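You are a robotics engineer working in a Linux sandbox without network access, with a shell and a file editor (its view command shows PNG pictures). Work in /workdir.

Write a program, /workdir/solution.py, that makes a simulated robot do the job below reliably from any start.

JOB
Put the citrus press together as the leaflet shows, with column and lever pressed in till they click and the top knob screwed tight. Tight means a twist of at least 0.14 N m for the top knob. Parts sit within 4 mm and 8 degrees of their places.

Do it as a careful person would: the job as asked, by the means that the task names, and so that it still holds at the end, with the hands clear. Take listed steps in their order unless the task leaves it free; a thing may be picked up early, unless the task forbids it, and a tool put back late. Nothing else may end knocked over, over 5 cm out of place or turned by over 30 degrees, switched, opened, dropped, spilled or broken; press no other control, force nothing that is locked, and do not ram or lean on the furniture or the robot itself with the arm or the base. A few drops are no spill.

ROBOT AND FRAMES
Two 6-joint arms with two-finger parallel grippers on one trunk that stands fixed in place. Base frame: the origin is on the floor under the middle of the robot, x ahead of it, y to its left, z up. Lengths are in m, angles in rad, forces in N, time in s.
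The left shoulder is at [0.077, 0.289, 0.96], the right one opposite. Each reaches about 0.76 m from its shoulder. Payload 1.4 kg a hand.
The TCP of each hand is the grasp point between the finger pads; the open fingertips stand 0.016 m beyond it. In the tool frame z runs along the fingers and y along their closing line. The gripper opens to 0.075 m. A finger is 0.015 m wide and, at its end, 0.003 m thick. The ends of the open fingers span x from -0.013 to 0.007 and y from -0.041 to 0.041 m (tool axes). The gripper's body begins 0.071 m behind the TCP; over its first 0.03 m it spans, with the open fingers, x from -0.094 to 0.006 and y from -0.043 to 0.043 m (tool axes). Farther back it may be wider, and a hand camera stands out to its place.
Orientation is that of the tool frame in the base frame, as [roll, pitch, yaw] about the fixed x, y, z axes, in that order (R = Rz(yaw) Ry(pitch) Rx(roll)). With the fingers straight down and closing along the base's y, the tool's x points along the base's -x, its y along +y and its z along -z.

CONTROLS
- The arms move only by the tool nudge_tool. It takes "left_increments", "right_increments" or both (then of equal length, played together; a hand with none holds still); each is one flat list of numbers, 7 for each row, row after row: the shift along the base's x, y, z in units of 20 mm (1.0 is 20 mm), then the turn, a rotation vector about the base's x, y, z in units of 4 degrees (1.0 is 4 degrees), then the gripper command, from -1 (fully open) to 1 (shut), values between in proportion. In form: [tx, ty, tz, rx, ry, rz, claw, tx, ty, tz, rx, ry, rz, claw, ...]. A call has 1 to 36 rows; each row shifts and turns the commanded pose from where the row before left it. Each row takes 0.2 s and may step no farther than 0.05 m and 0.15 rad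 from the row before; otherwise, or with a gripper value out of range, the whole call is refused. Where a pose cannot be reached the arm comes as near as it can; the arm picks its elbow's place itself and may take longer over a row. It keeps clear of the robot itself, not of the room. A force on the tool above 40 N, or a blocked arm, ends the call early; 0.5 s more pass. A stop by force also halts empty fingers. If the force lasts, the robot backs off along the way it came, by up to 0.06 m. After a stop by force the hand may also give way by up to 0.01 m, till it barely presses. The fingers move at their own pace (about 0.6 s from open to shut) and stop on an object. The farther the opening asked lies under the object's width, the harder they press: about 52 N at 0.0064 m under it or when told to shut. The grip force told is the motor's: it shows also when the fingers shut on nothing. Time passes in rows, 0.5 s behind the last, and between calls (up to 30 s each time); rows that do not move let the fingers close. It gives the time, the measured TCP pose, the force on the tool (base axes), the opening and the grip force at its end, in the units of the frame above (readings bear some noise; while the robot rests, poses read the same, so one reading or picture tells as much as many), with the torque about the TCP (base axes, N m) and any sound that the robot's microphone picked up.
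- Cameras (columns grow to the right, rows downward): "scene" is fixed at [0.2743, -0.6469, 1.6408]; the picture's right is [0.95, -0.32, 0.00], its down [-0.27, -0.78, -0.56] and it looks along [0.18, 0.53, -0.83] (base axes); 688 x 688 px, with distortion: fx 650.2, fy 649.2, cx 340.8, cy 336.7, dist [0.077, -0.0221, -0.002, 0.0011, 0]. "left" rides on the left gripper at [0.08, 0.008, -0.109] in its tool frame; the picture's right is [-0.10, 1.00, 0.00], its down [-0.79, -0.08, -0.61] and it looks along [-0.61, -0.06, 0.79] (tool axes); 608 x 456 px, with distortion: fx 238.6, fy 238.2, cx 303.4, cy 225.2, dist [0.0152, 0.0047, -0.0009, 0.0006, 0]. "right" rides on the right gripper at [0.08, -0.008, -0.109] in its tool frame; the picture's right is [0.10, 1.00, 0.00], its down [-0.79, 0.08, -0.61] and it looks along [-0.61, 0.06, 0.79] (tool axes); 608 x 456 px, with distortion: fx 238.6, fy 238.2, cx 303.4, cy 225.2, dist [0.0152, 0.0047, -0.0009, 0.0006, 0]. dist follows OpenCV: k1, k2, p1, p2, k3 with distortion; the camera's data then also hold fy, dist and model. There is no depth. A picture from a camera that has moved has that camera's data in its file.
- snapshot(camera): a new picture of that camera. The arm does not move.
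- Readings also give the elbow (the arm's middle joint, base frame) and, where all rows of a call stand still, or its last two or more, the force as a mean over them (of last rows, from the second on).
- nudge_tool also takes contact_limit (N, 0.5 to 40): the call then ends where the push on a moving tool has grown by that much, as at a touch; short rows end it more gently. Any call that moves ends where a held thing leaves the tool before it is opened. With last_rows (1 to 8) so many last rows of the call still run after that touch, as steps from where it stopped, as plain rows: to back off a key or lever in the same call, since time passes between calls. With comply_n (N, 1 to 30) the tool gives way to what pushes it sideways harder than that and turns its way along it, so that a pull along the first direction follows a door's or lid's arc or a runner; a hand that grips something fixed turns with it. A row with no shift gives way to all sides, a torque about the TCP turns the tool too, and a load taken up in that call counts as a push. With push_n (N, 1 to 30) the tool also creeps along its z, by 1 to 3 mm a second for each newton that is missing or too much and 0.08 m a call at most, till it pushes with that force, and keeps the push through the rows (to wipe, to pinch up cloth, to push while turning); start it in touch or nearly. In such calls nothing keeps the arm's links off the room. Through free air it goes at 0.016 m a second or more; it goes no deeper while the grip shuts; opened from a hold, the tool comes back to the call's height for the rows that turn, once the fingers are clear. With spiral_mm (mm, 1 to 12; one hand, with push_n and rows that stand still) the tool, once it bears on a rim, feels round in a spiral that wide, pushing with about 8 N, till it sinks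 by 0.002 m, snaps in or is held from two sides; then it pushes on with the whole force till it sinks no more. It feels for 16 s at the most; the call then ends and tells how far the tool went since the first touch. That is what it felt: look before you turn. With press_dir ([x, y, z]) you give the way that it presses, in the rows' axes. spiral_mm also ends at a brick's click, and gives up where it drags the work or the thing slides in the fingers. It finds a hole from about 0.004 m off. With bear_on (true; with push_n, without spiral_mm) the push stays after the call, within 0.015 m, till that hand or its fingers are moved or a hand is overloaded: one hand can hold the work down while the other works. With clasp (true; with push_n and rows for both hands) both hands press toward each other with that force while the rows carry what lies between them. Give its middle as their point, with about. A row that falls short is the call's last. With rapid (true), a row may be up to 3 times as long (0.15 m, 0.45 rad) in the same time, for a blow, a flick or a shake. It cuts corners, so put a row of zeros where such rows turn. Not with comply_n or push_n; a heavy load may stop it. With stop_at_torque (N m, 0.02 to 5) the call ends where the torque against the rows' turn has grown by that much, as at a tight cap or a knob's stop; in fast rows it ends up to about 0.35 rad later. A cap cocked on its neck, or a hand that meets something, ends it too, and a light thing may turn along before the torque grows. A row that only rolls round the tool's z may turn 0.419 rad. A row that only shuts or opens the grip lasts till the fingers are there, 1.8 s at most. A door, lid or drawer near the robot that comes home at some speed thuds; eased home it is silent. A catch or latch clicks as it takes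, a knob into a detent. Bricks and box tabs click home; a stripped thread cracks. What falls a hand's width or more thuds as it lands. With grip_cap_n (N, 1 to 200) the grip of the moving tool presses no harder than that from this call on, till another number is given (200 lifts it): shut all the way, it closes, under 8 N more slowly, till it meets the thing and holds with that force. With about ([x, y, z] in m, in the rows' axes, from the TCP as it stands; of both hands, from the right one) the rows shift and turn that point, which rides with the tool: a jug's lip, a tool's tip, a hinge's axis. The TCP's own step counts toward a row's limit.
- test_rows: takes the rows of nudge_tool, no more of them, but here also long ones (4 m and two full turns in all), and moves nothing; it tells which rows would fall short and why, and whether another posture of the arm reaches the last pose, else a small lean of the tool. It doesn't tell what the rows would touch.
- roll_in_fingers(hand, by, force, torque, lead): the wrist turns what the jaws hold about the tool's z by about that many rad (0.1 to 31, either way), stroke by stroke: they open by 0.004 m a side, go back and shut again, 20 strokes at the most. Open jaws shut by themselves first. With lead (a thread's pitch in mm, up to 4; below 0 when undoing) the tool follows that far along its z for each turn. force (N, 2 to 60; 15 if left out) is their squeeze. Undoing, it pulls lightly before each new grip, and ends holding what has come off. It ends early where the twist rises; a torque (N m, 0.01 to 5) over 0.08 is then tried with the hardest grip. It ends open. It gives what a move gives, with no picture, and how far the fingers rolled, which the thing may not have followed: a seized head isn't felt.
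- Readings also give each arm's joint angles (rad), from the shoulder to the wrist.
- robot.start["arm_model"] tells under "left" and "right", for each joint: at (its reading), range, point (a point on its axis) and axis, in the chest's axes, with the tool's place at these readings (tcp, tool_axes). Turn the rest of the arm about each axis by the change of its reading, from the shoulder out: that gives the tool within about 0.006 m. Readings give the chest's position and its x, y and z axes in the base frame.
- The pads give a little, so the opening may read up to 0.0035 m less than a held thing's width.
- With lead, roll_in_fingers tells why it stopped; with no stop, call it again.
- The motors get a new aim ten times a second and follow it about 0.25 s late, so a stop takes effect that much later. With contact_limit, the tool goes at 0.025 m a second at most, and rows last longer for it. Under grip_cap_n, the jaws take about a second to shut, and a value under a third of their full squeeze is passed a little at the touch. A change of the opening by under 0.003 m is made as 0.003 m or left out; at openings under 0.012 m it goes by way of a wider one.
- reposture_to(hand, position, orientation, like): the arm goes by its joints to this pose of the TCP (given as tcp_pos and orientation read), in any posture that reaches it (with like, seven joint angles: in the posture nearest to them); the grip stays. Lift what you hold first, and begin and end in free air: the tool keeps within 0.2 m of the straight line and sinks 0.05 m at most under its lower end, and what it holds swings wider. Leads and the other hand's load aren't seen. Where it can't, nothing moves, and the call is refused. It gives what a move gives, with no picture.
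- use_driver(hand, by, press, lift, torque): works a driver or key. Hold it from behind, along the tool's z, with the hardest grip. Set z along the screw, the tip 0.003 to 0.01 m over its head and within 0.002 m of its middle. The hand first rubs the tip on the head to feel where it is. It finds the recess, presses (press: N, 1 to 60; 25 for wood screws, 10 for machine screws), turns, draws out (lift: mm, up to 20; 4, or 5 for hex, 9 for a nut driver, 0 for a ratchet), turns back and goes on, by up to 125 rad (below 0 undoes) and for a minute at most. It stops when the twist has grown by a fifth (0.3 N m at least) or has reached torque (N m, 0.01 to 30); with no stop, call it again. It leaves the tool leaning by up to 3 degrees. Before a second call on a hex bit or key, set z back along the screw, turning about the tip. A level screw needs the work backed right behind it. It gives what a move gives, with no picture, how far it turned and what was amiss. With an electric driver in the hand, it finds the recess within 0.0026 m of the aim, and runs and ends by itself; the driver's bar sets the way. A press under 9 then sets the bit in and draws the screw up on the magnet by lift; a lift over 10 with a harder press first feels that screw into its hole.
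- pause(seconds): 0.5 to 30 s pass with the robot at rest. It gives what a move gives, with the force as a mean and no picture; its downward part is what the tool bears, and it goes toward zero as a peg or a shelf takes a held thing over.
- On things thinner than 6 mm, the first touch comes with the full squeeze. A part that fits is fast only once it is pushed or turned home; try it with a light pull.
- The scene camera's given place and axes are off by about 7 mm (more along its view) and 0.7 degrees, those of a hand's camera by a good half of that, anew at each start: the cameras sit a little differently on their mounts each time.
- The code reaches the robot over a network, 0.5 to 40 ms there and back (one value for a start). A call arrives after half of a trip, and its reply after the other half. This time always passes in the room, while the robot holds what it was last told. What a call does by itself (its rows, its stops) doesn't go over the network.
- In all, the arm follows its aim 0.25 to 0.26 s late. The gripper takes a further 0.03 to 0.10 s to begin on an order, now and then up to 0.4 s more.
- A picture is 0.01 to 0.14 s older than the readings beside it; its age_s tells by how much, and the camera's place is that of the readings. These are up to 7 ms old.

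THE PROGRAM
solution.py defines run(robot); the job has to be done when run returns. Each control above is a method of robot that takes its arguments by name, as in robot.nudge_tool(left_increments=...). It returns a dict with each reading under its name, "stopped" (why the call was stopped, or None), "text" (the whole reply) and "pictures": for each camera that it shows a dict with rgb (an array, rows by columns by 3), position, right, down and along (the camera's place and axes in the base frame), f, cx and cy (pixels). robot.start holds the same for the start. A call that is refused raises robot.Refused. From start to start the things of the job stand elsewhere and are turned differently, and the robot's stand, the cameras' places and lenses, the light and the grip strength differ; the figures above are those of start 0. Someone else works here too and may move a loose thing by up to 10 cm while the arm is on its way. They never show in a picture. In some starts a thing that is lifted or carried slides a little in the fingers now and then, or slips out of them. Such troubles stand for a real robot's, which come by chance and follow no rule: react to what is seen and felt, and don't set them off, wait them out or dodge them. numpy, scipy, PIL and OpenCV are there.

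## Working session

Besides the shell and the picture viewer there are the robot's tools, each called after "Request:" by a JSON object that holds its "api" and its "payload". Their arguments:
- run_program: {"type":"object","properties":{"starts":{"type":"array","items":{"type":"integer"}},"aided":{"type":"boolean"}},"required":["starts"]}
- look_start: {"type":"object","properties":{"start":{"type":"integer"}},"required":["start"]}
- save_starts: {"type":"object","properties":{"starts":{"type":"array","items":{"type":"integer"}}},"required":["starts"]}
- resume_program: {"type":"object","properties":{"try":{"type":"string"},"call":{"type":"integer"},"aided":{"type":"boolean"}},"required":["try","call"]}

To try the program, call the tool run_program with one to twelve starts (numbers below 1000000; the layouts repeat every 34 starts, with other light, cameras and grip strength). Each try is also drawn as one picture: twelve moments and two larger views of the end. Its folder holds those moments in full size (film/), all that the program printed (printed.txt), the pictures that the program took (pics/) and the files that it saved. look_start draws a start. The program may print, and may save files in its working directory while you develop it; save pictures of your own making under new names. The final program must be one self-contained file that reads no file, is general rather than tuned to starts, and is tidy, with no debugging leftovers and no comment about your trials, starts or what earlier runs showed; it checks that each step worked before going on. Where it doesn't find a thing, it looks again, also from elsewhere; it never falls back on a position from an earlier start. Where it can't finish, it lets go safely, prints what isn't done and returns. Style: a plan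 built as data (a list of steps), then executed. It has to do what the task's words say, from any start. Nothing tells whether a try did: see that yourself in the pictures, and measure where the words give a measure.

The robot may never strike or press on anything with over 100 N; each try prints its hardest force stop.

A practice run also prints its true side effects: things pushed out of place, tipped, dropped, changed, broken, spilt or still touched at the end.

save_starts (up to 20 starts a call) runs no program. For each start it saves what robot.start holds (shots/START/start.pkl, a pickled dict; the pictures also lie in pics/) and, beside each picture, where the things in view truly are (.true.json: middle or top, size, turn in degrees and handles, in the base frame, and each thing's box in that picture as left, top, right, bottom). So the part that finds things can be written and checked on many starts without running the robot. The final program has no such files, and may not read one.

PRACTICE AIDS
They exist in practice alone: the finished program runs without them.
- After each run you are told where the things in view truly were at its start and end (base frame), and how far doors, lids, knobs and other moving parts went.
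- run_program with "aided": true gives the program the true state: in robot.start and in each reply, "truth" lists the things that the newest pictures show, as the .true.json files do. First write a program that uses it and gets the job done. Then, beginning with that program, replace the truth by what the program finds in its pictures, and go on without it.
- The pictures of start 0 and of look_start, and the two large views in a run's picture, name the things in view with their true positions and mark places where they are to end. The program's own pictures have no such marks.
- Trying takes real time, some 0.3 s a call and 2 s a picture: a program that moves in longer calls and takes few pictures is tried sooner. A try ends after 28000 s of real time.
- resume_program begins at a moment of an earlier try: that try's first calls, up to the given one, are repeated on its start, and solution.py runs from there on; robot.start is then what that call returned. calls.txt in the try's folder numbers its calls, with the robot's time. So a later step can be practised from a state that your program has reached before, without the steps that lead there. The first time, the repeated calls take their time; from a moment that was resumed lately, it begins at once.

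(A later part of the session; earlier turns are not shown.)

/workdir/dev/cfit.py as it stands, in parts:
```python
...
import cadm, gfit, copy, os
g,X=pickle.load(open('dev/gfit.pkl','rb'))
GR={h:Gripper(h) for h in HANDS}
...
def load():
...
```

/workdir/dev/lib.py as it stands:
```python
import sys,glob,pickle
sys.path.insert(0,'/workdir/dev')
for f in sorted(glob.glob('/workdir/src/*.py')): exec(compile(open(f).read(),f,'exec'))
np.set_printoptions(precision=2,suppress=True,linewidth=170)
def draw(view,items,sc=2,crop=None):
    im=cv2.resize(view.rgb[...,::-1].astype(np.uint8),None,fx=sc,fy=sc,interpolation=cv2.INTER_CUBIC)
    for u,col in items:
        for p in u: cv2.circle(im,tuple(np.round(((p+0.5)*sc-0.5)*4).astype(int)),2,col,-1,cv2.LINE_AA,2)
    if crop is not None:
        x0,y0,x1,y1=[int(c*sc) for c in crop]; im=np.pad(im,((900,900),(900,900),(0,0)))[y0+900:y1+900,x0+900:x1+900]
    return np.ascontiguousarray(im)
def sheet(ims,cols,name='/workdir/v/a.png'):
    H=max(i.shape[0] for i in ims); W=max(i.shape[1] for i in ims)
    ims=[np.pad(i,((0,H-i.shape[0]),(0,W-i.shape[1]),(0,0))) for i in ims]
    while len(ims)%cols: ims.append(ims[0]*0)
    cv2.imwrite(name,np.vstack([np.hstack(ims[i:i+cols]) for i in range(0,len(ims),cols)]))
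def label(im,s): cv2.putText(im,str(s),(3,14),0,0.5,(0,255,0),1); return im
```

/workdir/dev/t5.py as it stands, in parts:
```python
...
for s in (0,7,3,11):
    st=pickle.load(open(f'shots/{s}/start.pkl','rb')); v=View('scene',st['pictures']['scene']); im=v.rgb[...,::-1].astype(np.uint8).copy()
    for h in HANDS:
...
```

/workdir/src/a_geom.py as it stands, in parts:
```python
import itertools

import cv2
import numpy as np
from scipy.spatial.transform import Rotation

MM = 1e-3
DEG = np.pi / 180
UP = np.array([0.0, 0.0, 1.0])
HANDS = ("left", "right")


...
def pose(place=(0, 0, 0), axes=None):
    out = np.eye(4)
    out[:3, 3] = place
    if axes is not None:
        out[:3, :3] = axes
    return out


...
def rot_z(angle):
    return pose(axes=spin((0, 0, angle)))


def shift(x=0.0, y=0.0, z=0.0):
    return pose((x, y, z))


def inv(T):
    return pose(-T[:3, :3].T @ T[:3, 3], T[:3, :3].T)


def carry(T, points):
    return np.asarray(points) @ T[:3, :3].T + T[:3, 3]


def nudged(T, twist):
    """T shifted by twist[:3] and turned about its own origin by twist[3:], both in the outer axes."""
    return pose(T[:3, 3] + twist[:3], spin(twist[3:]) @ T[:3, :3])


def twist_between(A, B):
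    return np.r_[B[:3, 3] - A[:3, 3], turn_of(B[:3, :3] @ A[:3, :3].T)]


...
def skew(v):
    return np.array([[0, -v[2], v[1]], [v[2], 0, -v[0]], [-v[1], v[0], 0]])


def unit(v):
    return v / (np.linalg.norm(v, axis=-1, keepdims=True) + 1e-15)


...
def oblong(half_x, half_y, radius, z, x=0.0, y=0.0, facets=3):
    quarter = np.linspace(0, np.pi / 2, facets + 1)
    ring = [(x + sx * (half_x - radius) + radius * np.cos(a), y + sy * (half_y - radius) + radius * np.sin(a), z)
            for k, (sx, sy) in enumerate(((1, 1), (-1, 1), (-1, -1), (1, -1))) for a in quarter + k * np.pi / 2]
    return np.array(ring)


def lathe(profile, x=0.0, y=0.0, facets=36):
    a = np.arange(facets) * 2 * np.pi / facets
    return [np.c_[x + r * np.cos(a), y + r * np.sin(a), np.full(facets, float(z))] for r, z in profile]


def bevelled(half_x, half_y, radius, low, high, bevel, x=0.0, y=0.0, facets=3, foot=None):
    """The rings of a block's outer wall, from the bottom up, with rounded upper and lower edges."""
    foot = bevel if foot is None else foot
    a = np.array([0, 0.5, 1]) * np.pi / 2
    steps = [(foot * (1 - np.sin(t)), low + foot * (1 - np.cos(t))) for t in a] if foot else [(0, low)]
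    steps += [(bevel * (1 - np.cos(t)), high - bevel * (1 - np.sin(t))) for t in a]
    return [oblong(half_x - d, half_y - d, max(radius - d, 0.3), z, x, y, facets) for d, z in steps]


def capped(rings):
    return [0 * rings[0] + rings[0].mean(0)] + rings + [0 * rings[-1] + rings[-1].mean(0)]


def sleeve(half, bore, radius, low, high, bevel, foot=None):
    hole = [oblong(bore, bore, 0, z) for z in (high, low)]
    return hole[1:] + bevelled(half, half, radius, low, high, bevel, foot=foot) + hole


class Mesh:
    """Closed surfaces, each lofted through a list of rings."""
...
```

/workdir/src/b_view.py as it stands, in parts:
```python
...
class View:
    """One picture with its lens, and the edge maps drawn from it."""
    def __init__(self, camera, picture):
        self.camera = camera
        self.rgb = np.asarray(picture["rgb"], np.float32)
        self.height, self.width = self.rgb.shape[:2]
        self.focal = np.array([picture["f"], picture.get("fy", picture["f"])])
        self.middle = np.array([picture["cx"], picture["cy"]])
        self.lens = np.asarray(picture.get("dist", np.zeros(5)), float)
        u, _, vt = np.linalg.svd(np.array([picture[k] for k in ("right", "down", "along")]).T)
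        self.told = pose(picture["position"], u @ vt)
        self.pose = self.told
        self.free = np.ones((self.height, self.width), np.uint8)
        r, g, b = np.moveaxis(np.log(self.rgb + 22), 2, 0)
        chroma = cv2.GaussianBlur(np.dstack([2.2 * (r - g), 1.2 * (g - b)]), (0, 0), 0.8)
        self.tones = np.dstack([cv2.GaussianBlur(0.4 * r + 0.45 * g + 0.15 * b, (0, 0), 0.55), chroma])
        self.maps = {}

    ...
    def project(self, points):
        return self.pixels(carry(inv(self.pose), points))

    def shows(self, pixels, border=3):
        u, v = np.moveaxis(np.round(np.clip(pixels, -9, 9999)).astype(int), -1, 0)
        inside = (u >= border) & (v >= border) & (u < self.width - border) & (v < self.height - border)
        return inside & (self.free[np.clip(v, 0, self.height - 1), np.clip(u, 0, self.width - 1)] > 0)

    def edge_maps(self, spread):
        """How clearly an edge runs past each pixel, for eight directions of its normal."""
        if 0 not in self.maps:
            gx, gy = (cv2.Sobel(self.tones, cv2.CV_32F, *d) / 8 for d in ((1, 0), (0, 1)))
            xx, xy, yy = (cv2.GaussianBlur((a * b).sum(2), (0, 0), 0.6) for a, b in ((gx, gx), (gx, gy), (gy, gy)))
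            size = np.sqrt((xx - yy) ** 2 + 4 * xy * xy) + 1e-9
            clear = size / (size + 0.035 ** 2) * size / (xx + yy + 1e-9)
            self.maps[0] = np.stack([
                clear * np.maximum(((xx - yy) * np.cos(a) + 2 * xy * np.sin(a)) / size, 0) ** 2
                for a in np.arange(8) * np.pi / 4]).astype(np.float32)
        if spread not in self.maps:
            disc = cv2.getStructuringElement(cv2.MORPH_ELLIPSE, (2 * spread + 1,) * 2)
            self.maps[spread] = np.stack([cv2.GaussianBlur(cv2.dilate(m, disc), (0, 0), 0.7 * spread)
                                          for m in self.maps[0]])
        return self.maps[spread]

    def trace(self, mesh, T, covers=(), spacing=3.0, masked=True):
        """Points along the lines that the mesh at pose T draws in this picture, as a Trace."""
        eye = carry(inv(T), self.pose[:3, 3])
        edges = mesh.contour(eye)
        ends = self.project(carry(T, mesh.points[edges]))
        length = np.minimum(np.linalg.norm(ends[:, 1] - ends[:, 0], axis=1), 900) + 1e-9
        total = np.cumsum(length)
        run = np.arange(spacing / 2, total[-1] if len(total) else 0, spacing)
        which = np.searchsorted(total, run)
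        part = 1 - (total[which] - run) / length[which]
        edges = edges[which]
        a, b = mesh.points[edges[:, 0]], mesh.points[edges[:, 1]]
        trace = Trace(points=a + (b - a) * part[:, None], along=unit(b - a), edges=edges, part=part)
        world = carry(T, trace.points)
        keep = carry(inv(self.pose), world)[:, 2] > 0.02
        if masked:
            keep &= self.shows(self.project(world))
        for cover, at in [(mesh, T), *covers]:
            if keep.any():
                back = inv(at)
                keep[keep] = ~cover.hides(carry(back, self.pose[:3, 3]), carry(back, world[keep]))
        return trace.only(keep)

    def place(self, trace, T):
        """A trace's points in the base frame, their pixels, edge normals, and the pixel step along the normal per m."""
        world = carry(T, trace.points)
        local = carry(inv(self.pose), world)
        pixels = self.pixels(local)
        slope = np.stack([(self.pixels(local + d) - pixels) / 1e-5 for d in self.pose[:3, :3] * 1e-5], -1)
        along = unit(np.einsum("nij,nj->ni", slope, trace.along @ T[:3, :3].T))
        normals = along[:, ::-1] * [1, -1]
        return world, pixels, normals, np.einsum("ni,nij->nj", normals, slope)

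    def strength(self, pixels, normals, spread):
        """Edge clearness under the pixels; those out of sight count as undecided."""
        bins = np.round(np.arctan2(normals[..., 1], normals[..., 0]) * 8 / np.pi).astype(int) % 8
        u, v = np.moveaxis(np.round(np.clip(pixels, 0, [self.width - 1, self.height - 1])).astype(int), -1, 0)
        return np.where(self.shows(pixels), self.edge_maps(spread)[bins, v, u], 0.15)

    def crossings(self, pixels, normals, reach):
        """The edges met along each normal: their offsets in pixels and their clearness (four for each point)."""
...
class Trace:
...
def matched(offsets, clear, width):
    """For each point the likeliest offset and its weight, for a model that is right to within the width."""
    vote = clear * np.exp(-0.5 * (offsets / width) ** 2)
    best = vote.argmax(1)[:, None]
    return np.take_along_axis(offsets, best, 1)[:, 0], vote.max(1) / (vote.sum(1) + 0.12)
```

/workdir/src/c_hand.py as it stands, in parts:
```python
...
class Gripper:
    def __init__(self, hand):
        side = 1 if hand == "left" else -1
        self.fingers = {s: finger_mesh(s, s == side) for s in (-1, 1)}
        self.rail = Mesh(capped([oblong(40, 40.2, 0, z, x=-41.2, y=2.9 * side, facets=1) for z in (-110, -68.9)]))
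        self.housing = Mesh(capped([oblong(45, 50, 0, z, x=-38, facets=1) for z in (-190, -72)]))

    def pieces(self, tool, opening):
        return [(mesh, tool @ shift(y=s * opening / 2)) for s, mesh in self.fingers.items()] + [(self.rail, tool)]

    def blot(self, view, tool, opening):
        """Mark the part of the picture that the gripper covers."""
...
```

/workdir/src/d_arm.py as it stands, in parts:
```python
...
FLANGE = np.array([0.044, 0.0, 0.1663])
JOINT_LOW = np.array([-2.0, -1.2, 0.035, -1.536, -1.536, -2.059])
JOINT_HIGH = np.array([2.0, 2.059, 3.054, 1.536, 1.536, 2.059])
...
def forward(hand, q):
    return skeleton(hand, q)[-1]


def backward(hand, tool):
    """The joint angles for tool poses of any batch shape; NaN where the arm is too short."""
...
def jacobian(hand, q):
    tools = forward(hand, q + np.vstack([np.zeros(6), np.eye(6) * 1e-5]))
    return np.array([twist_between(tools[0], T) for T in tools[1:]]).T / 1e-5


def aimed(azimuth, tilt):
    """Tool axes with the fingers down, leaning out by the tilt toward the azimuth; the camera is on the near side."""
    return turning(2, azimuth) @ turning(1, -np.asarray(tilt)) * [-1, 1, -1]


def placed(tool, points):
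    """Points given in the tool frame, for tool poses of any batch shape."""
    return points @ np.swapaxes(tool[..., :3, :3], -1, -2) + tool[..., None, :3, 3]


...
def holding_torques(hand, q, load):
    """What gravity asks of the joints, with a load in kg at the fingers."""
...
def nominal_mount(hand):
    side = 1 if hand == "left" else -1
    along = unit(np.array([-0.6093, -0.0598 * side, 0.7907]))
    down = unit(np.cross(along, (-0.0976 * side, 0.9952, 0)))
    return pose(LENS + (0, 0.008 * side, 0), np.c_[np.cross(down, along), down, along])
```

View /workdir/v/a.png

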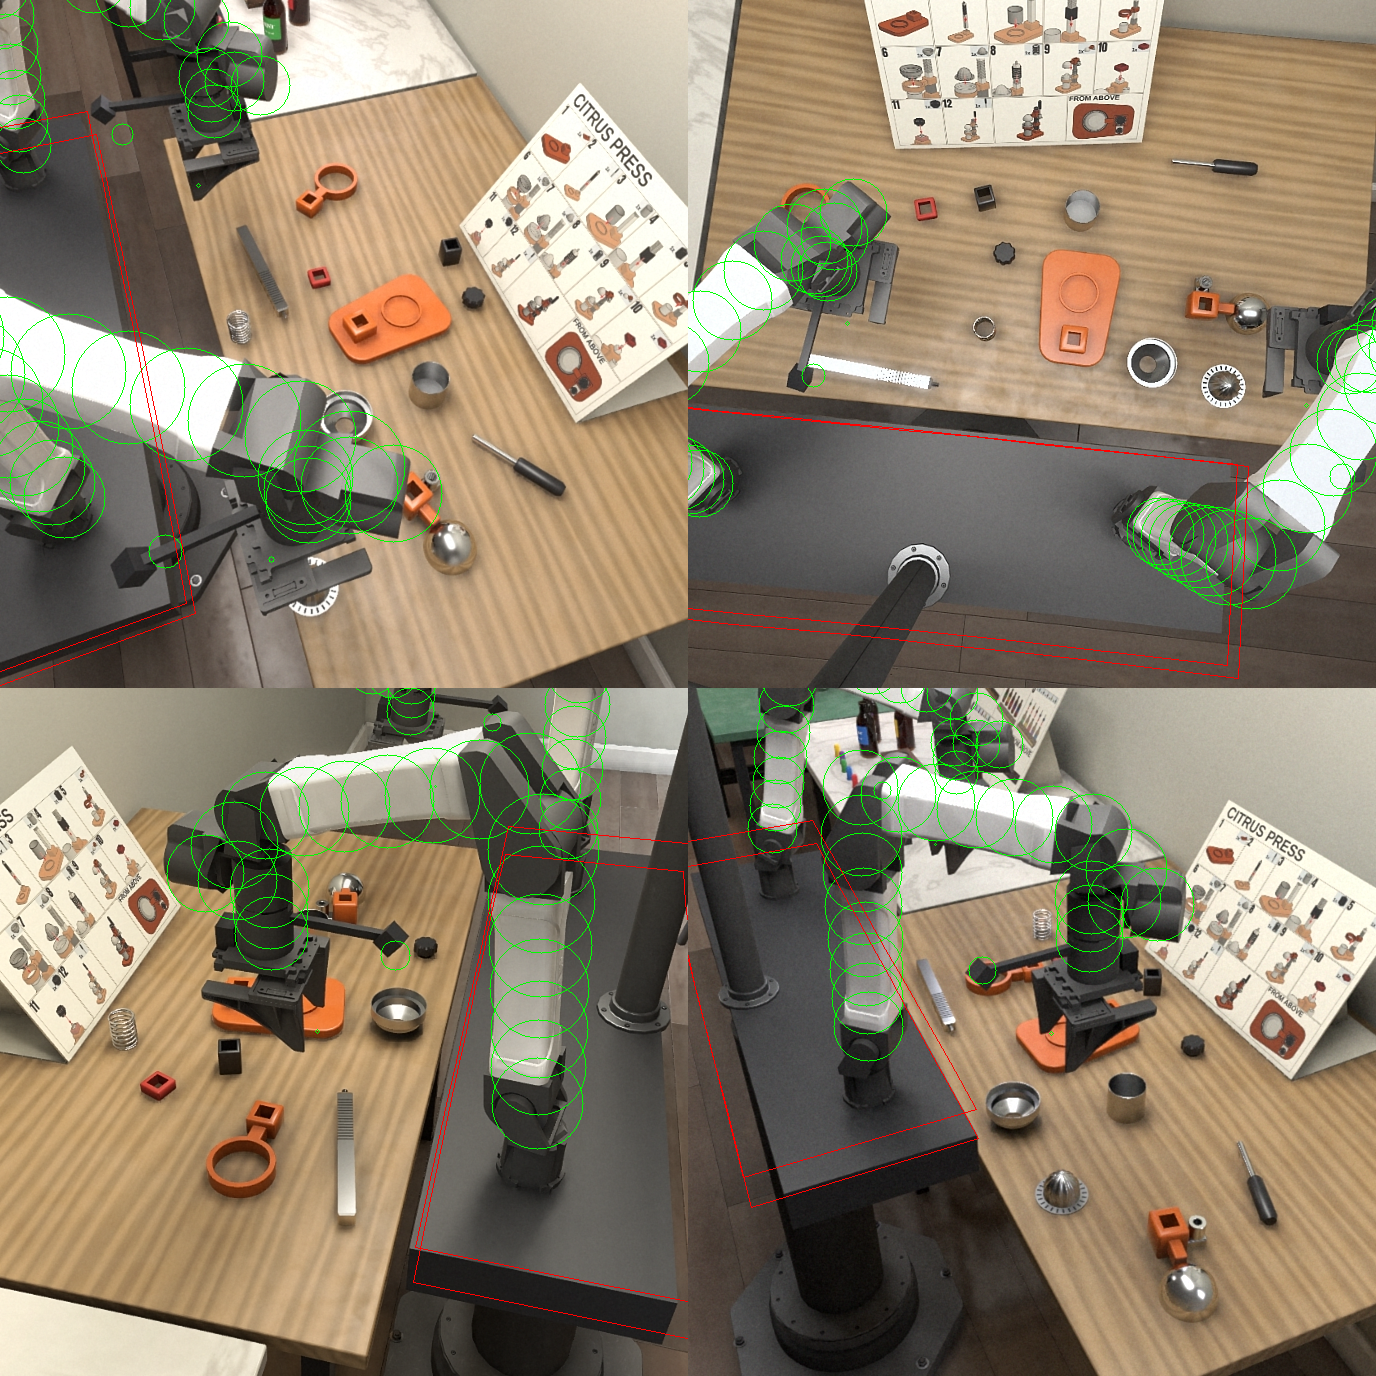

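```bash
cd /workdir; python - <<'E'
import pickle,numpy as np,json,glob
A=[]
for s in range(34):
    st=pickle.load(open(f'shots/{s}/start.pkl','rb')); m=st['arm_model']
    if s==0: print({k:(v if k!='joints' else v[:2]) for k,v in m['left'].items()} if isinstance(m['left'],dict) else m['left'][:2])
    A.append(st['chest position'])
print(np.ptp(A,axis=0))
for s in range(34):
    for f in glob.glob(f'shots/{s}/pics/*.true.json'):
        T=[t for t in json.load(open(f))['things'] if 'leaf' in t['name']]
        if T: print(s,T[0]['centre'],T[0]['yaw'],T[0]['size'],end=' | '); break
E
cat > dev/t6.py <<'E'
from cfit import *
V=load(); P,off,F=pickle.load(open('dev/cfit.pkl','rb'))
def coil(R,w,path,n):
    a=np.array([p[0] for p in path]); z=np.array([p[1] for p in path]); k=np.arange(6)*np.pi/3
    return [np.c_[(R+w*np.cos(k))*np.cos(t),(R+w*np.cos(k))*np.sin(t),h-w*np.sin(k)] for t,h in zip(a,z)]
def mk(R,w,n,hand):
    t=np.linspace(0,1,int(20*n)+1); r=coil(R,w,list(zip(t*n*2*np.pi*hand,w+t*(48-2*w))),0)
    if hand<0: r=[x[::-1] for x in r]
    return Mesh(r,*[coil(R,w,[(a,z) for a in np.linspace(0,2*np.pi,21)],0) for z in (w,48-w)])
for run in ('006_start19','006_start3'):
  W=[]
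  for v in V:
    v.pose=nudged(v.read,F[v.run,v.i][0])@v.mount
    if v.run==run and 'spring' in v.parts:
        c=carry(v.parts['spring'],[[0,0,0.024]]); d=carry(inv(v.pose),c)[0,2]
        if v.shows(v.project(c),30)[0] and 0<d<0.17: W.append(v)
  W=W[:4]; res=[]
  for hand in (1,-1):
    for n in (6,6.5,7,7.5,8):
      M=mk(16.7,1.2,n,hand); best=[]
      for ph in range(0,360,30):
        q=[]
        for v in W:
            T=nudged(v.parts['spring'],off[run,'spring'])@rot_z(ph*DEG); tr=v.trace(M,T,spacing=8); _,u,nm,_=v.place(tr,T); o,c=v.crossings(u,nm,3); q.append((c*np.exp(-0.5*(o/0.6)**2)).max(1).mean())
        best.append(np.mean(q))
      res.append((round(max(best),3),hand,n,30*int(np.argmax(best)),round(min(best),3)))
  print(run,len(W),sorted(res)[::-1][:5])
E
python dev/t6.py
```

```text
{'at': [0.55432, 0.29269, 0.0, 1.55422, 1.29015, 1.56399, 0.551], 'range': [[-2.58309, 3.01942], [-1.53589, 2.05949], [0.0, 0.0], [0.03491, 3.05433], [-1.53589, 1.53589], [0.03491, 3.10669], [-2.05949, 2.05949]], 'point': [[0.06, 0.3, -0.0409], [0.077, 0.2895, 0.0], [0.077, 0.2895, 0.0], [0.1417, 0.2494, 0.2528], [0.3561, 0.1167, 0.2437], [0.39, 0.0958, 0.1699], [0.3564, 0.1163, 0.1344]], 'axis': [[0.0, 0.0, -1.0], [0.5263, 0.8503, 0.0], [0.0, 0.0, 0.0], [0.5263, 0.8503, 0.0], [0.5263, 0.8503, 0.0], [0.8503, -0.5263, 0.0046], [-0.0004, 0.0082, 1.0]], 'slides': [False, False, False, False, False, False, False], 'tcp': [0.3125, 0.1153, 0.0034], 'tool_axes': [[-1.0, 0.0033, -0.0004], [0.0033, 1.0, -0.0082], [0.0004, -0.0082, -1.0]]}
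[0.0004 0.0004 0.0003]
17 [0.675, -0.23, 0.873] -88.0 [0.42, 0.193, 0.265] | 19 [0.696, -0.107, 0.873] -91.0 [0.42, 0.193, 0.265] | 23 [0.731, -0.232, 0.873] -88.0 [0.42, 0.193, 0.265] | 006_start19 4 [(np.float64(0.437), 1, 6.5, 270, np.float64(0.36)), (np.float64(0.422), 1, 7, 90, np.float64(0.37)), (np.float64(0.42), 1, 6, 0, np.float64(0.359)), (np.float64(0.406), -1, 6.5, 120, np.float64(0.365)), (np.float64(0.405), 1, 8, 210, np.float64(0.386))]
006_start3 0 [(np.float64(nan), -1, 8, 0, np.float64(nan)), (np.float64(nan), -1, 7.5, 0, np.float64(nan)), (np.float64(nan), -1, 7, 0, np.float64(nan)), (np.float64(nan), -1, 6.5, 0, np.float64(nan)), (np.float64(nan), -1, 6, 0, np.float64(nan))]
numpy/_core/fromnumeric.py:3860: RuntimeWarning: Mean of empty slice.
  return _methods._mean(a, axis=axis, dtype=dtype,
numpy/_core/_methods.py:144: RuntimeWarning: invalid value encountered in scalar divide
  ret = ret.dtype.type(ret / rcount)
```

```bash
cd /workdir; python - <<'E'
s=open('src/a_geom.py').read()
s=s.replace('''import itertools

import cv2
import numpy as np
from scipy.spatial.transform import Rotation
''','''import itertools
from functools import cached_property, lru_cache

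import cv2
import numpy as np
from scipy import ndimage
from scipy.spatial.transform import Rotation
''').replace('HANDS = ("left", "right")','HANDS = ("left", "right")\nTABLE_TOP = 0.74')
s=s.replace('''def bevelled(''','''def wire(radius, gauge, turns, low, high):
    around, run = np.arange(8) * np.pi / 4, np.linspace(0, 1, int(20 * turns) + 1)
    out = radius + gauge * np.cos(around)
    return [np.c_[out * np.cos(a), out * np.sin(a), z - gauge * np.sin(around)]
            for a, z in zip(run * turns * 2 * np.pi, low + run * (high - low))]


def bevelled(''')
s+='''

class Solid:
    """The distance from a body given by lofts of level rings, looked up in a grid."""

    def __init__(self, lofts, cell=1.0, margin=16.0):
        corners = np.vstack([ring for rings in lofts for ring in rings])
        low, high = corners.min(0) - margin, corners.max(0) + margin
        filled = np.zeros(np.ceil((high - low) / cell).astype(int) + 1, bool)
        for level in range(filled.shape[2]):
            z = low[2] + level * cell + 0.013
            for rings in lofts:
                layer = np.zeros(filled.shape[:2], np.uint8)
                for a, b in zip(rings, rings[1:]):
                    if (a[0, 2] < z) != (b[0, 2] < z):
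                        cut = a + (b - a) * (z - a[0, 2]) / (b[0, 2] - a[0, 2])
                        outline = np.round(((cut - low)[:, 1::-1] * 3 / cell + 1) * 16).astype(np.int32)
                        fine = np.zeros(3 * np.array(layer.shape), np.uint8)
                        layer ^= cv2.fillPoly(fine, [outline], 1, shift=4)[1::3, 1::3]
                filled[..., level] |= layer > 0
        cells = ndimage.distance_transform_edt(~filled) - 0.5
        self.grid, self.low, self.cell = (cells * cell * MM).astype(np.float32), low * MM, cell * MM

    def distance(self, points):
        cells = (points - self.low) / self.cell
        inside = np.clip(cells, 0, np.array(self.grid.shape) - 1)
        i, j, k = np.moveaxis((inside + 0.5).astype(int), -1, 0)
        return self.grid[i, j, k] + 0.8 * self.cell * np.linalg.norm(cells - inside, axis=-1)
'''
open('src/a_geom.py','w').write(s)
s=open('src/d_arm.py').read()
s=s.replace("JOINT_LOW = np.array([-2.0, -1.2, 0.035,","JOINT_LOW = np.array([-2.0, -1.2, 0.4,")
s+='''

def finger_outline(z):
    """At a depth along the fingers (mm): the rear edge's x, and how far the inner and outer faces stand off."""
    depths = (-67, -52, -30, -11, 16)
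    return (np.interp(z, depths, values) for values in
            ((-88, -71, -47, -27.6, -5.4), (5.2, 4.5, 2.3, 0.5, 0), (25, 24.6, 15.3, 7.3, 2.6)))


def finger_points(depths):
    points = []
    for z in depths:
        rear, inner, outer = finger_outline(z)
        for u in np.linspace(0, 1, 4 if z > 8 else 6 if z > -8 else 8):
            points += [(6.8 + u * (rear - 6.8), y, z) for y in (inner, outer + u * (inner + 2.6 - outer))]
    return np.array(points) * MM


@lru_cache(None)
def gripper_balls(opening, fine):
    """Points on the fingers, the gripper's body and its camera in the tool frame, and a radius for each."""
    finger = finger_points((16, 12.5, 9, 5, 1, -3, -8, -13, -19, -26, -34, -43, -54, -66) if fine else (16, 2, -25, -60))
    finger = (finger if fine else finger[np.r_[0:2, 6:10, 18:22, 34:38, 50:52]]) + (0, opening / 2, 0)
    wide = max(0.043, opening / 2 + 0.025)
    body = [(x, y, -0.071) for x in np.linspace(-0.094, 0.006, 11 if fine else 3) for y in np.linspace(-0.043, 0.043, 11 if fine else 7)]
    body += [(x, y, z) for x in (-0.094, -0.044, 0.006) for y in (-wide, -0.02, 0, 0.02, wide) for z in (-0.075, -0.101)[:1 + fine]]
    mount = nominal_mount("left")
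    camera = carry(mount, list(itertools.product((-0.011, 0.011), (-0.011, 0.011), (-0.025, -0.003))))
    camera = np.vstack([camera, camera * (1, -1, 1)])
    bar = [(x, 0, -0.124) for x in np.linspace(0, 0.085, 7)]
    points = np.vstack([finger, finger * (1, -1, 1), body, camera, bar])
    return points, np.r_[np.zeros(len(points) - 23), np.full(16, 0.003), np.full(7, 0.009)]
'''
open('src/d_arm.py','w').write(s)
E
cat > src/e_parts.py <<'E'


# ---------------------------------------------------------------- the parts (in mm; z up as mounted, y from cup to column)

class Pinch:
    """Two opposite faces to take a part by: the closing line's turn about z, their middle, distance and extent."""

    def __init__(self, width, heights, across=0.0, at=(0, 0), turn=0.0, cost=0.0):
        self.width, self.heights, self.across, self.cost = width * MM, heights, across, cost
        self.frame = shift(at[0] * MM, at[1] * MM) @ rot_z(turn * DEG - np.pi / 2)

    def grasps(self, part):
        """Tool poses in the part's frame, and for each a cost that grows as the hold gets weaker."""
        low, high = self.heights
        patch = np.array([(x, z) for x in np.linspace(-self.across, self.across, 1 + int(self.across))
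                          for z in np.linspace(low, high, 1 + int((high - low) / 1.5))])
        spots = np.array([(x, z) for x in np.arange(-self.across - 14, self.across + 14.1, 2)
                          for z in np.arange(low - 10, high + 14.1, max(2, (high - low) / 20))])
        weight_at = carry(inv(self.frame), part.balance)[[0, 2]] / MM
        pulls = [(0, 0)] + [(k * np.cos(a), k * np.sin(a)) for a in np.arange(8) * np.pi / 4 for k in (0.02, 0.12)]
        tools, costs = [], []
        for azimuth, tilt in itertools.product((0, np.pi), np.arange(-180, 180, 5) * DEG):
            axes = aimed(azimuth, tilt)
            x, z = np.moveaxis((patch - spots[:, None]) @ axes[::2, ::2], 2, 0)
            touch = (z < 14) & (z > -11) & (x < 5.3) & (x > next(finger_outline(z)) + 2)
            count = touch.sum(1) + 1e-9
            middle = touch @ patch / count[:, None]
            spread = np.sqrt(np.maximum(touch @ (patch ** 2).sum(1) / count - (middle ** 2).sum(1), 1e-6))
            cost = (2 + 0.15 * part.mass * np.linalg.norm(middle - weight_at, axis=1)) / spread + self.cost
            fit = np.flatnonzero((spread > 1.6) & (cost < 3))
            poses = np.tile(pose(axes=axes), (len(fit), 1, 1))
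            poses[:, ::2, 3] = spots[fit] * MM
            poses = self.frame @ poses
            free = np.ones(len(fit), bool)
            for extra, margin in ((0.012, 0.002), (0.005, 0.0002)):
                balls, _ = gripper_balls(round(self.width + extra, 4), True)
                free[free] = part.solid.distance(placed(poses[free], balls)).min(1, initial=1) > margin
            if free.any():
                best = np.unique((cost[fit][free, None] + spots[fit][free] @ np.transpose(pulls)).argmin(0))
                tools.append(poses[free][best])
                costs.append(cost[fit][free][best])
        return np.vstack(tools), np.concatenate(costs)


class Part:
    def __init__(self, name, lofts, seat=None, pinches=(), turns=1, mass=0.05, balance=None, lying=False, drawn=None):
        self.name, self.lofts, self.pinches, self.turns, self.mass = name, lofts, pinches, turns, mass
        self.mesh = Mesh(*(drawn or lofts))
        self.seat = seat and shift(*np.array(seat) * MM)
        self.balance = self.mesh.centre if balance is None else np.array(balance) * MM
        self.alike = np.array([rot_z(k * 2 * np.pi / turns) for k in range(turns)])
        self.lying = lying

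    @cached_property
    def solid(self):
        return Solid(self.lofts, cell=max(1.0, self.mesh.radius / 0.08 if self.mesh.radius > 0.11 else 0))

    @cached_property
    def grasps(self):
        tools, costs = zip(*(pinch.grasps(self) for pinch in self.pinches))
        widths = np.repeat([pinch.width for pinch in self.pinches], [len(c) for c in costs])
        return np.vstack(tools), np.concatenate(costs), widths


def base_lofts():
    plate = [ring * np.c_[1 - 0.00134 * (ring[:, 1] + 55), np.ones((len(ring), 2))]
             for ring in bevelled(60.2, 95.2, 31, 0, 18.3, 4.2, y=-55, facets=6, foot=6.9)]
    return [capped(plate), sleeve(20.4, 10.3, 2, 18.31, 45, 2.8, foot=0),
            lathe([(30.4, 18.31), (33.4, 18.31), (33.4, 21), (30.4, 21), (30.4, 18.31)], y=-80)]


def ring_lofts():
    return [sleeve(18.9, 10.3, 3, 0, 27, 3), lathe([(34, 0), (41, 0), (41, 19.7), (34, 19.7), (34, 0)], y=-80),
            capped(bevelled(8, 14, 1, 0.2, 20.5, 1, y=-29, foot=0))]


def head_lofts():
    dome = [(0, 0), (35.1, 0), (35.1, 10.2), (28.5, 22.5), (22.8, 32.8), (13.6, 39), (0, 41)]
    hub = [(0, 12.2), (10.8, 12.2), (10.8, 33.6), (5.3, 33.6), (5.3, 13), (0, 13)]
    return [sleeve(20, 10.3, 3, 0, 45, 3), capped(bevelled(8, 17.6, 2, 14.4, 35.3, 2, y=-32.6)), lathe(dome, y=-80.2),
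            lathe(hub, x=38, facets=24), capped(bevelled(15.6, 10.8, 1, 0, 12.2, 1, x=33.6))]


def column_lofts():
    return [capped([oblong(half, half, 0, z, facets=1) for half, z in ((8, 0), (10, 2.8), (10, 201.4), (8.3, 203.5))]),
            lathe([(0, 203.51), (3.8, 203.51), (3.8, 216), (0, 216)], facets=16)]


def leaflet_lofts():
    return [capped([oblong(210, 96.5, 0, 0, facets=1), oblong(210, 1, 0, 265, y=40, facets=1)])]


PARTS = {part.name: part for part in [
    Part("base", base_lofts(), (0, 0, 0), [Pinch(41, (24, 42), 17, turn=turn) for turn in (0, 90)], mass=0),
    Part("column", column_lofts(), (0, 0, 18), [Pinch(20, (70, 135), 9)], turns=4, mass=0.5, lying=True),
    Part("cup", [lathe([(0, 0), (27.8, 0), (28, 52), (26.8, 52), (26.6, 2.6), (0, 2.6)])], (0, -80, 18.3),
         [Pinch(56, (16, 51))], turns=24),
    Part("spacer", [sleeve(14.8, 10.3, 2, 0, 40, 2.2)], (0, 0, 45), [Pinch(29.6, (2, 38), 12.5)], turns=4),
    Part("ring arm", ring_lofts(), (0, 0, 85),
         [Pinch(37.8, (3, 24), 16)] + [Pinch(7, (2, 19), at=(37.5 * np.sin(a * DEG), -80 - 37.5 * np.cos(a * DEG)),
                                             turn=a + 90, cost=0.4) for a in (-120, -90, -45, 0, 45, 90, 120)],
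         mass=0.25, balance=(0, -40, 11)),
    Part("funnel", [lathe([(13.9, 0), (14.4, 0), (14.4, 7.4), (32.2, 15), (39.5, 27.3), (39.5, 42), (37.8, 42), (37.8, 30),
                           (31.5, 30), (31.5, 17.6), (13.9, 8), (13.9, 0)])], (0, -80, 87),
         [Pinch(2, (31, 42), at=(38.6, 0))], turns=24),
    Part("strainer", [lathe([(0, 0), (35.6, 0), (35.6, 2.4), (24.8, 2.4), (24.5, 13), (21.4, 25), (11.6, 36), (0, 41.5)])],
         (0, -80, 117), [Pinch(49, (4, 17))], turns=24),
    Part("spring", [lathe([(15.5, 0), (18, 0), (18, 48), (15.5, 48), (15.5, 0)])], (0, 0, 112), [Pinch(36, (2, 46))], turns=24,
         drawn=[wire(16.7, 1.2, *coil) for coil in ((6.5, 1.2, 46.8), (1, 1.21, 1.21), (1, 46.79, 46.79))]),
    Part("head", head_lofts(), (0, 0, 160),
         [Pinch(40, (3, 42), 17, turn=turn) for turn in (0, 90)] + [Pinch(16, (16, 33), 14, at=(0, -35))],
         mass=0.35, balance=(4, -40, 20)),
    Part("buffer", [sleeve(17, 10.3, 3.5, 0, 16, 3.5)], (0, 0, 205), [Pinch(34, (2.5, 13.5), 13.5)], turns=4),
    Part("knob", [lathe([(4.3, 0), (11.8, 0), (11.8, 7.9), (17.8, 7.9), (17.8, 20.8), (15, 24), (0, 24), (0, 14), (4.3, 14),
                         (4.3, 0)])], (0, 0, 221), [Pinch(35, (8, 21))], turns=24),
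    Part("lever", [lathe([(0, 0), (4.7, 0), (4.7, 70), (9, 70), (10.7, 74.7), (10.7, 136), (7.3, 142), (0, 142)], facets=24)],
         (38, 0, 173), [Pinch(21.4, (75, 120)), Pinch(9.4, (40, 68), cost=0.3)], turns=36, mass=0.1, lying=True),
    Part("leaflet", leaflet_lofts()),
]}
E
cat > dev/t7.py <<'E'
from lib import *
import time
for n,p in PARTS.items():
    t=time.time(); p.solid; t1=time.time()
    if p.pinches: g,c,w=p.grasps; print(n,p.solid.grid.shape,round(t1-t,1),len(g),np.percentile(c,[0,50,100]),np.unique(w,return_counts=True),round(time.time()-t1,1))
E
python dev/t7.py
```

```text
base (164, 224, 78) 0.2 1617 [0.2  0.41 1.22] (array([0.04]), array([1617])) 5.7
column (53, 53, 249) 0.0 1920 [0.21 0.6  1.72] (array([0.02]), array([1920])) 4.1
cup (89, 89, 85) 0.0 2057 [0.2  0.42 1.01] (array([0.06]), array([2057])) 2.0
spacer (63, 63, 73) 0.0 2344 [0.2  0.37 1.12] (array([0.03]), array([2344])) 5.8
ring arm (115, 173, 60) 0.1 3477 [0.34 0.97 2.44] (array([0.01, 0.04]), array([1596, 1881])) 8.9
funnel (112, 112, 75) 0.1 79 [0.79 0.96 1.22] (array([0.]), array([79])) 0.5
strainer (105, 105, 75) 0.0 372 [0.64 0.89 1.13] (array([0.05]), array([372])) 0.5
spring (69, 69, 81) 0.0 2141 [0.18 0.44 1.  ] (array([0.04]), array([2141])) 2.2
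head (118, 169, 78) 0.1 2962 [0.26 0.73 2.4 ] (array([0.02, 0.04]), array([ 253, 2709])) 13.8
buffer (67, 67, 49) 0.0 2242 [0.23 0.45 1.04] (array([0.03]), array([2242])) 2.9
knob (69, 69, 57) 0.0 1623 [0.48 0.54 1.13] (array([0.04]), array([1623])) 1.0
lever (55, 55, 175) 0.0 2990 [0.21 0.67 1.7 ] (array([0.01, 0.02]), array([1170, 1820])) 3.3
```

```bash
cd /workdir; python - <<'E'
s=open('src/b_view.py').read()
s=s.replace("        self.free = np.ones((self.height, self.width), np.uint8)\n","        self.blocked = np.full((self.height, self.width), 9.0, np.float32)\n")
a=s.index("    def shows("); b=s.index("    def edge_maps")
s=s[:a]+'''    def depth(self, points):
        return (points - self.pose[:3, 3]) @ self.pose[:3, 2]

    def cells(self, pixels):
        return np.moveaxis(np.round(np.clip(pixels, 0, [self.width - 1, self.height - 1])).astype(int), -1, 0)

    def shows(self, points, border=3):
        pixels, depth = self.project(points), self.depth(points)
        u, v = self.cells(pixels)
        inside = ((pixels >= border) & (pixels < [self.width - border, self.height - border])).all(-1)
        return inside & (depth > 0.02) & (depth < self.blocked[v, u])

    def block(self, pieces, balls):
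        """Note how far one sees at each pixel before the robot's own meshes and balls are in the way."""
        patches = []
        for mesh, T in pieces:
            corners = carry(T, mesh.points)[mesh.faces]
            depth = self.depth(corners)
            ahead = depth.max(1) > 0.012
            patches += zip(depth[ahead].min(1), self.project(corners[ahead]))
        around = np.arange(12) * np.pi / 6
        for centre, radius in zip(*balls):
            ray = unit(centre - self.pose[:3, 3])
            side = unit(np.cross(ray, self.pose[:3, 1] + 0.01))
            if self.depth(centre) > radius:
                rim = centre + 1.1 * radius * (np.outer(np.cos(around), side) + np.outer(np.sin(around), np.cross(ray, side)))
                patches.append((self.depth(centre) - radius, self.project(rim)))
        self.blocked[:] = 9.0
        for depth, outline in sorted(patches, key=lambda patch: -patch[0]):
            cv2.fillConvexPoly(self.blocked, np.round(np.clip(outline, -3000, 3000)).astype(np.int32), float(depth))
        self.blocked = cv2.erode(self.blocked, cv2.getStructuringElement(cv2.MORPH_ELLIPSE, (7, 7)))

'''+s[b:]
s=s.replace("spacing=3.0, masked=True)","spacing=3.0)").replace('''        keep = carry(inv(self.pose), world)[:, 2] > 0.02
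        if masked:
            keep &= self.shows(self.project(world))
''','''        keep = self.shows(world)
''')
s=s.replace('''        """Edge clearness under the pixels; those out of sight count as undecided."""
''','''        """How clearly an edge with the given normal runs within the spread of each pixel."""
''').replace('''        u, v = np.moveaxis(np.round(np.clip(pixels, 0, [self.width - 1, self.height - 1])).astype(int), -1, 0)
        return np.where(self.shows(pixels), self.edge_maps(spread)[bins, v, u], 0.15)''','''        u, v = self.cells(pixels)
        return self.edge_maps(spread)[bins, v, u]''')
a=s.index("    def place("); b=s.index("    def strength")
s=s[:a]+'''    def place(self, trace, T):
        """A trace's pixels and edge normals, and how the pixels move with a twist of the mesh about T's origin."""
        world = carry(T, trace.points)
        local = carry(inv(self.pose), world)
        pixels = self.pixels(local)
        slope = np.stack([(self.pixels(local + d) - pixels) / 1e-5 for d in self.pose[:3, :3] * 1e-5], -1)
        along = unit(np.einsum("nij,nj->ni", slope, trace.along @ T[:3, :3].T))
        return pixels, along[:, ::-1] * [1, -1], np.dstack([slope, np.cross((world - T[:3, 3])[:, None], slope)])

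'''+s[b:]
s+='''

def lever_arm(offset):
    """Turns a twist about one point into the same twist about a point at this offset from it."""
    return np.block([[np.eye(3), -skew(offset)], [np.zeros((3, 3)), np.eye(3)]])


def spread_of(shifts, turns):
    return np.diag(np.r_[np.broadcast_to(shifts, 3) * MM, np.broadcast_to(turns, 3) * DEG] ** 2)


class Fit:
    """The twist that lays a mesh's lines onto a picture's edges, given where the mesh is expected and how surely."""

    def __init__(self, view, mesh, T, doubt, covers=()):
        self.view, self.mesh, self.expected, self.doubt, self.covers = view, mesh, T, doubt, covers
        self.twist, self.left, self.support, self.surprise, self.seen = np.zeros(6), doubt, 0.0, 0.0, 0
        self.prior = np.linalg.inv(doubt)
        self.trace = view.trace(mesh, T, covers)
        if len(self.trace) < 12:
            return
        self.seen = len(self.trace)
        pixels, normals, motion = view.place(self.trace, T)
        across = np.einsum("ni,nij->nj", normals, motion)
        blur = np.sqrt(np.percentile(np.einsum("ni,ij,nj->n", across, doubt, across), 85))
        starts = self.guesses(pixels, normals, motion, blur) if blur > 1.3 else [self.twist]
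        tries = [self.refined(twist, self.trace, (2.0, 1.2, 0.8)) for twist in starts]
        twist = max(tries, key=lambda one: one[2] - self.penalty(one[0]))[0]
        self.trace = view.trace(mesh, nudged(T, twist), covers, 2.5)
        self.seen = len(self.trace)
        if self.seen >= 12:
            self.twist, self.left, self.support = self.refined(twist, self.trace, (1.2, 0.9, 0.8, 0.8))
            self.surprise = np.sqrt(self.twist @ self.prior @ self.twist)

    @property
    def pose(self):
        return nudged(self.expected, self.twist)

    def penalty(self, twists):
        return 0.006 * np.einsum("...i,ij,...j->...", twists, self.prior, twists)

    def guesses(self, pixels, normals, motion, blur):
        """A few twists to start from, found by drawing ever closer round the best of many."""
        chance = np.random.default_rng(0)
        some = slice(None, None, 1 + len(pixels) // 150)
        root = np.linalg.cholesky(self.doubt)
        kept, scale = np.zeros((1, 6)), 1.5
        while True:
            count = 4000 if blur * scale > 12 else 900
            twists = np.vstack([kept, kept[chance.integers(len(kept), size=count)] + scale * chance.normal(size=(count, 6)) @ root.T])
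            moved = pixels[some] + np.einsum("nij,kj->kni", motion[some], twists)
            spread = int(np.clip(blur * scale / 3.5, 1, 6))
            order = np.argsort(self.penalty(twists) - self.view.strength(moved, normals[some], spread).mean(1))[:250]
            chosen = [order[0]]
            for k in order:
                apart = np.sqrt((((moved[chosen] - moved[k]) * normals[some]).sum(2) ** 2).mean(1))
                if apart.min() > 0.9 * spread and len(chosen) < 8:
                    chosen.append(k)
            kept, scale = twists[chosen], scale / 2.6
            if blur * scale < 1.2:
                return [np.zeros(6), *kept[:4]]

    def refined(self, twist, trace, widths):
        centre = carry(self.expected, trace.points.mean(0))
        away = centre - self.view.pose[:3, 3]
        floor = spread_of(0.1 + 0.4 * np.linalg.norm(away), 0.15)
        floor[:3, :3] += np.outer(away, away) * 0.004 ** 2
        back = lever_arm(self.expected[:3, 3] - centre)
        for width in widths:
            pixels, normals, motion = self.view.place(trace, nudged(self.expected, twist))
            offsets, clear = self.view.crossings(pixels, normals, int(2 * width + 1.5))
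            miss, weight = matched(offsets, clear, width)
            rows = np.einsum("ni,nij->nj", normals, motion)
            weighted = rows.T * weight / (1.5 * max(width, 1) ** 2)
            soften = np.linalg.inv(np.eye(6) + weighted @ rows @ back @ floor @ back.T)
            left = np.linalg.inv(self.prior + soften @ weighted @ rows)
            twist = left @ soften @ weighted @ (miss + rows @ twist)
        return twist, (left + left.T) / 2, (clear * np.exp(-0.5 * (offsets / 0.9) ** 2)).max(1).mean()
'''
s=s.replace("Trace(points=a + (b - a) * part[:, None], along=unit(b - a), edges=edges, part=part)","Trace(points=a + (b - a) * part[:, None], along=unit(b - a), edges=edges, part=part)")
open('src/b_view.py','w').write(s)
s=open('src/c_hand.py').read()
a=s.index("    def pieces(")
s=s[:a]+'''    def pieces(self, tool, opening):
        fingers = [(mesh, tool @ shift(y=s * opening / 2)) for s, mesh in self.fingers.items()]
        return fingers + [(self.rail, tool), (self.housing, tool)]
'''
s=s.replace("oblong(45, 50, 0, z, x=-38, facets=1) for z in (-190, -72)","oblong(50, 50, 0, z, x=-43, facets=1) for z in (-105, -72)")
open('src/c_hand.py','w').write(s)
E
cat > src/f_belief.py <<'E'


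# ---------------------------------------------------------------- what the robot believes

class ArmModel:
    """Where the tool truly is for given joint readings: joint offsets, sag, and offsets of shoulder and tool."""

    OFFSET, SAG, FOOT, TOOL, WANDER = (slice(6 * k, 6 * k + 6) for k in range(5))
    EXPECTED = np.r_[np.zeros(6), 0, 0.001, 0.0006, 0.007, 0.007, 0, np.zeros(18)]
    DOUBT = np.r_[np.array([1, 1.2, 1.2, 3, 2.5, 3]) * DEG, 1e-6, 0.001, 0.001, 0.003, 0.004, 1e-6,
                  np.array([7, 7, 7]) * MM, np.array([0.5, 0.5, 0.5]) * DEG,
                  np.array([1, 1, 1]) * MM, np.array([0.25, 0.25, 0.25]) * DEG,
                  np.array([0.6, 0.6, 0.6]) * MM, np.array([0.16, 0.16, 0.16]) * DEG]

    def __init__(self, hand):
        self.hand, self.errors, self.load, self.q = hand, self.EXPECTED.copy(), 0.0, None

    def ends(self):
        foot = shift(*SHOULDER[self.hand])
        return nudged(foot, self.errors[self.FOOT]) @ inv(foot), nudged(np.eye(4), self.errors[self.TOOL] + self.errors[self.WANDER])

    def bent(self, q):
        return self.errors[self.OFFSET] + self.errors[self.SAG] * holding_torques(self.hand, q, self.load)

    def tool(self, q):
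        foot, tip = self.ends()
        return foot @ forward(self.hand, q + self.bent(q)) @ tip

    def joints(self, tool):
        foot, tip = self.ends()
        q = backward(self.hand, inv(foot) @ tool @ inv(tip))
        return q - self.bent(q - self.errors[self.OFFSET])

    def slopes(self):
        """How the tool's twist depends on the errors, in the present posture."""
        tool, joints = self.tool(self.q), jacobian(self.hand, self.q + self.bent(self.q))
        axes = np.kron(np.eye(2), tool[:3, :3])
        return np.hstack([joints, joints * holding_torques(self.hand, self.q, self.load),
                          lever_arm(tool[:3, 3] - SHOULDER[self.hand]), axes, axes])


class Belief:
    """One Kalman filter over the arms' errors and the poses of cameras and parts, each relative to what carries it."""

    def __init__(self):
        self.arms = {hand: ArmModel(hand) for hand in HANDS}
        self.index = {hand: slice(30 * k, 30 * k + 30) for k, hand in enumerate(HANDS)}
        names = ["left camera", "right camera", "scene camera", *PARTS]
        self.index.update({name: slice(60 + 6 * k, 66 + 6 * k) for k, name in enumerate(names)})
        self.doubt = np.diag(np.r_[ArmModel.DOUBT, ArmModel.DOUBT, np.ones(6 * len(names))] ** 2)
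        self.local, self.carrier = {}, {}

    def put(self, name, local, doubt, carrier=None):
        at = self.index[name]
        self.doubt[at], self.doubt[:, at] = 0, 0
        self.doubt[at, at] = doubt
        self.local[name], self.carrier[name] = local, carrier

    def forget(self, name):
        self.local.pop(name, None)
        self.carrier.pop(name, None)

    def loosen(self, name, doubt):
        """Admit that the thing may have shifted; the doubt is given in the base's axes."""
        axes = np.kron(np.eye(2), self.pose(self.carrier[name])[:3, :3])
        self.doubt[self.index[name], self.index[name]] += axes.T @ doubt @ axes

    def parts(self, carrier="any"):
        return [name for name in self.local if name in PARTS and carrier in ("any", self.carrier[name])]

    def pose(self, name):
        if name is None:
            return np.eye(4)
        if name in HANDS:
            return self.arms[name].tool(self.arms[name].q)
        return self.pose(self.carrier[name]) @ self.local[name]

    def slopes(self, name, point):
        """How the twist of the thing about the point depends on the filter's state."""
        out = np.zeros((6, len(self.doubt)))
        while name is not None:
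            own = (self.arms[name].slopes() if name in HANDS else
                   np.kron(np.eye(2), self.pose(self.carrier[name])[:3, :3]))
            out[:, self.index[name]] = lever_arm(point - self.pose(name)[:3, 3]) @ own
            name = self.carrier.get(name)
        return out

    def between(self, name, other, point=None):
        """Slopes and doubt of the thing's twist as seen from the other."""
        point = self.pose(name)[:3, 3] if point is None else point
        slopes = self.slopes(name, point) - self.slopes(other, point)
        return slopes, slopes @ self.doubt @ slopes.T + spread_of(0.01, 0.002)

    def hand_over(self, name, carrier):
        """From now on the thing rides on the carrier (None: the table)."""
        slopes, _ = self.between(name, carrier)
        change = np.eye(len(self.doubt))
        change[self.index[name]] = np.kron(np.eye(2), self.pose(carrier)[:3, :3].T) @ slopes
        self.doubt = change @ self.doubt @ change.T
        self.local[name], self.carrier[name] = inv(self.pose(carrier)) @ self.pose(name), carrier

    def moved(self, hand, q):
        arm = self.arms[hand]
        kept = 1.0 if arm.q is None else np.exp(-np.linalg.norm(q - arm.q) / 1.2)
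        at = np.arange(len(self.doubt))[self.index[hand]][arm.WANDER]
        self.doubt[at] *= kept
        self.doubt[:, at] *= kept
        self.doubt[at, at] += (1 - kept ** 2) * arm.DOUBT[arm.WANDER] ** 2
        arm.errors[arm.WANDER] *= kept
        arm.q = q

    def learn(self, slopes, doubt, twist, left):
        """Take in that a twist of the given doubt has turned out as told, with so much doubt left."""
        gain = self.doubt @ slopes.T @ np.linalg.inv(doubt)
        self.doubt = self.doubt - gain @ (doubt - left) @ gain.T
        self.doubt = (self.doubt + self.doubt.T) / 2
        step = gain @ twist
        for hand, arm in self.arms.items():
            arm.errors += step[self.index[hand]]
        for name in self.local:
            self.local[name] = nudged(self.local[name], step[self.index[name]])

    def pin(self, name, other, T, noise):
        """Take in that the thing stands at T, in the base frame, to within the noise."""
        slopes, doubt = self.between(name, other)
        gain = doubt @ np.linalg.inv(doubt + noise)
        self.learn(slopes, doubt, gain @ twist_between(self.pose(name), T), doubt - gain @ doubt)

    def sight(self, view, name, need=0.33):
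        """Fit one part in a picture and, if it is there, learn from it."""
        view.pose = self.pose(view.camera + " camera")
        covers = [(PARTS[other].mesh, self.pose(other)) for other in self.parts() if other != name]
        slopes, doubt = self.between(name, view.camera + " camera")
        fit = Fit(view, PARTS[name].mesh, self.pose(name), doubt, covers)
        fit.good = fit.support > need and fit.surprise < 5.5
        if fit.good:
            self.learn(slopes, doubt, fit.twist, fit.left)
        return fit
E
```

```text
(no output)
```

```bash
cd /workdir; cat > src/c_hand.py <<'E'


# ---------------------------------------------------------------- the gripper as the cameras see it

def finger_loft(side, carries_slide, opening=0.0):
    """One finger in the tool frame; its sections are z, inner y, outer y and rear x."""
    root = [(-67.5, 5.2, 23.1, -85), (-49, 4.2, 23.1, -71)] if carries_slide else [
        (-60.5, 5.2, 25.1, -85), (-52.3, 4.5, 24.6, -71)]
    rings = []
    for z, inner, outer, rear in root + [(-30, 2.3, 15.3, -46.9), (-10.9, 0.5, 7.3, -27.6), (15.9, 0, 2.5, -5.4)]:
        ring = np.array([(6.8, inner, z), (6.8, outer, z), (rear, outer if z < -55 else inner + 2.6, z), (rear, inner, z)])
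        rings.append(((ring + (0, opening / 2, 0)) * [1, side, 1])[::side])
    return capped(rings)


@lru_cache(None)
def gripper_meshes(hand, opening):
    """The fingers at an opening in mm, and the rest of the gripper."""
    side = 1 if hand == "left" else -1
    blocks = [(8, 19.9, -1.4, side * (opening / 2 - 14.9), -75.5, -62.4), (40, 40.2, -41.2, 2.9 * side, -110, -68.9),
              (48, 48, -46, 0, -105, -72)]
    return (Mesh(*(finger_loft(s, s == side, opening) for s in (-1, 1))),
            Mesh(*(capped([oblong(hx, hy, 0, z, x, y, facets=1) for z in heights]) for hx, hy, x, y, *heights in blocks)))
E
cat > dev/t8.py <<'E'
from lib import *
import time
g,X=pickle.load(open('dev/gfit.pkl','rb')); E=[]
for s in range(34):
    st=pickle.load(open(f'shots/{s}/start.pkl','rb'))
    for h in HANDS:
        B=Belief(); B.moved(h,np.array([0,.3,1.5,1.2,0,0])); n=h+' camera'; M=nominal_mount(h)
        ax=np.kron(np.eye(2),M[:3,:3]); B.put(n,M,ax@spread_of((3,3,5.5),0.35)@ax.T,h)
        v=View(h,st['pictures'][h]); t=time.time()
        fm,body=gripper_meshes(h,75)
        for k in range(1):
            v.pose=B.pose(n); sl,d=B.between(h,n); f=Fit(v,fm,B.pose(h),d,[(body,B.pose(h))]); B.learn(sl,d,f.twist,f.left)
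        e=twist_between(nudged(M,X[f'{s}{h}']),B.local[n]); E.append(np.r_[e[:3]*1e3,e[3:]/DEG,f.support,f.surprise,time.time()-t])
        if abs(e[:3]).max()>1.5e-3: print(s,h,E[-1])
print(np.mean(E,0),np.std(E,0),np.min(E,0),np.sqrt(np.diag(B.doubt)[B.index[n]])*1e3,sep='\n')
E
python dev/t8.py
```

```text
[ 0.1  -0.01 -0.12  0.01 -0.03 -0.01  0.77  1.77  0.18]
[0.1  0.18 0.17 0.08 0.06 0.07 0.04 0.58 0.01]
[-0.14 -0.64 -0.44 -0.32 -0.15 -0.19  0.64  0.68  0.17]
[0.43 0.42 0.42 2.67 2.98 3.02]
```

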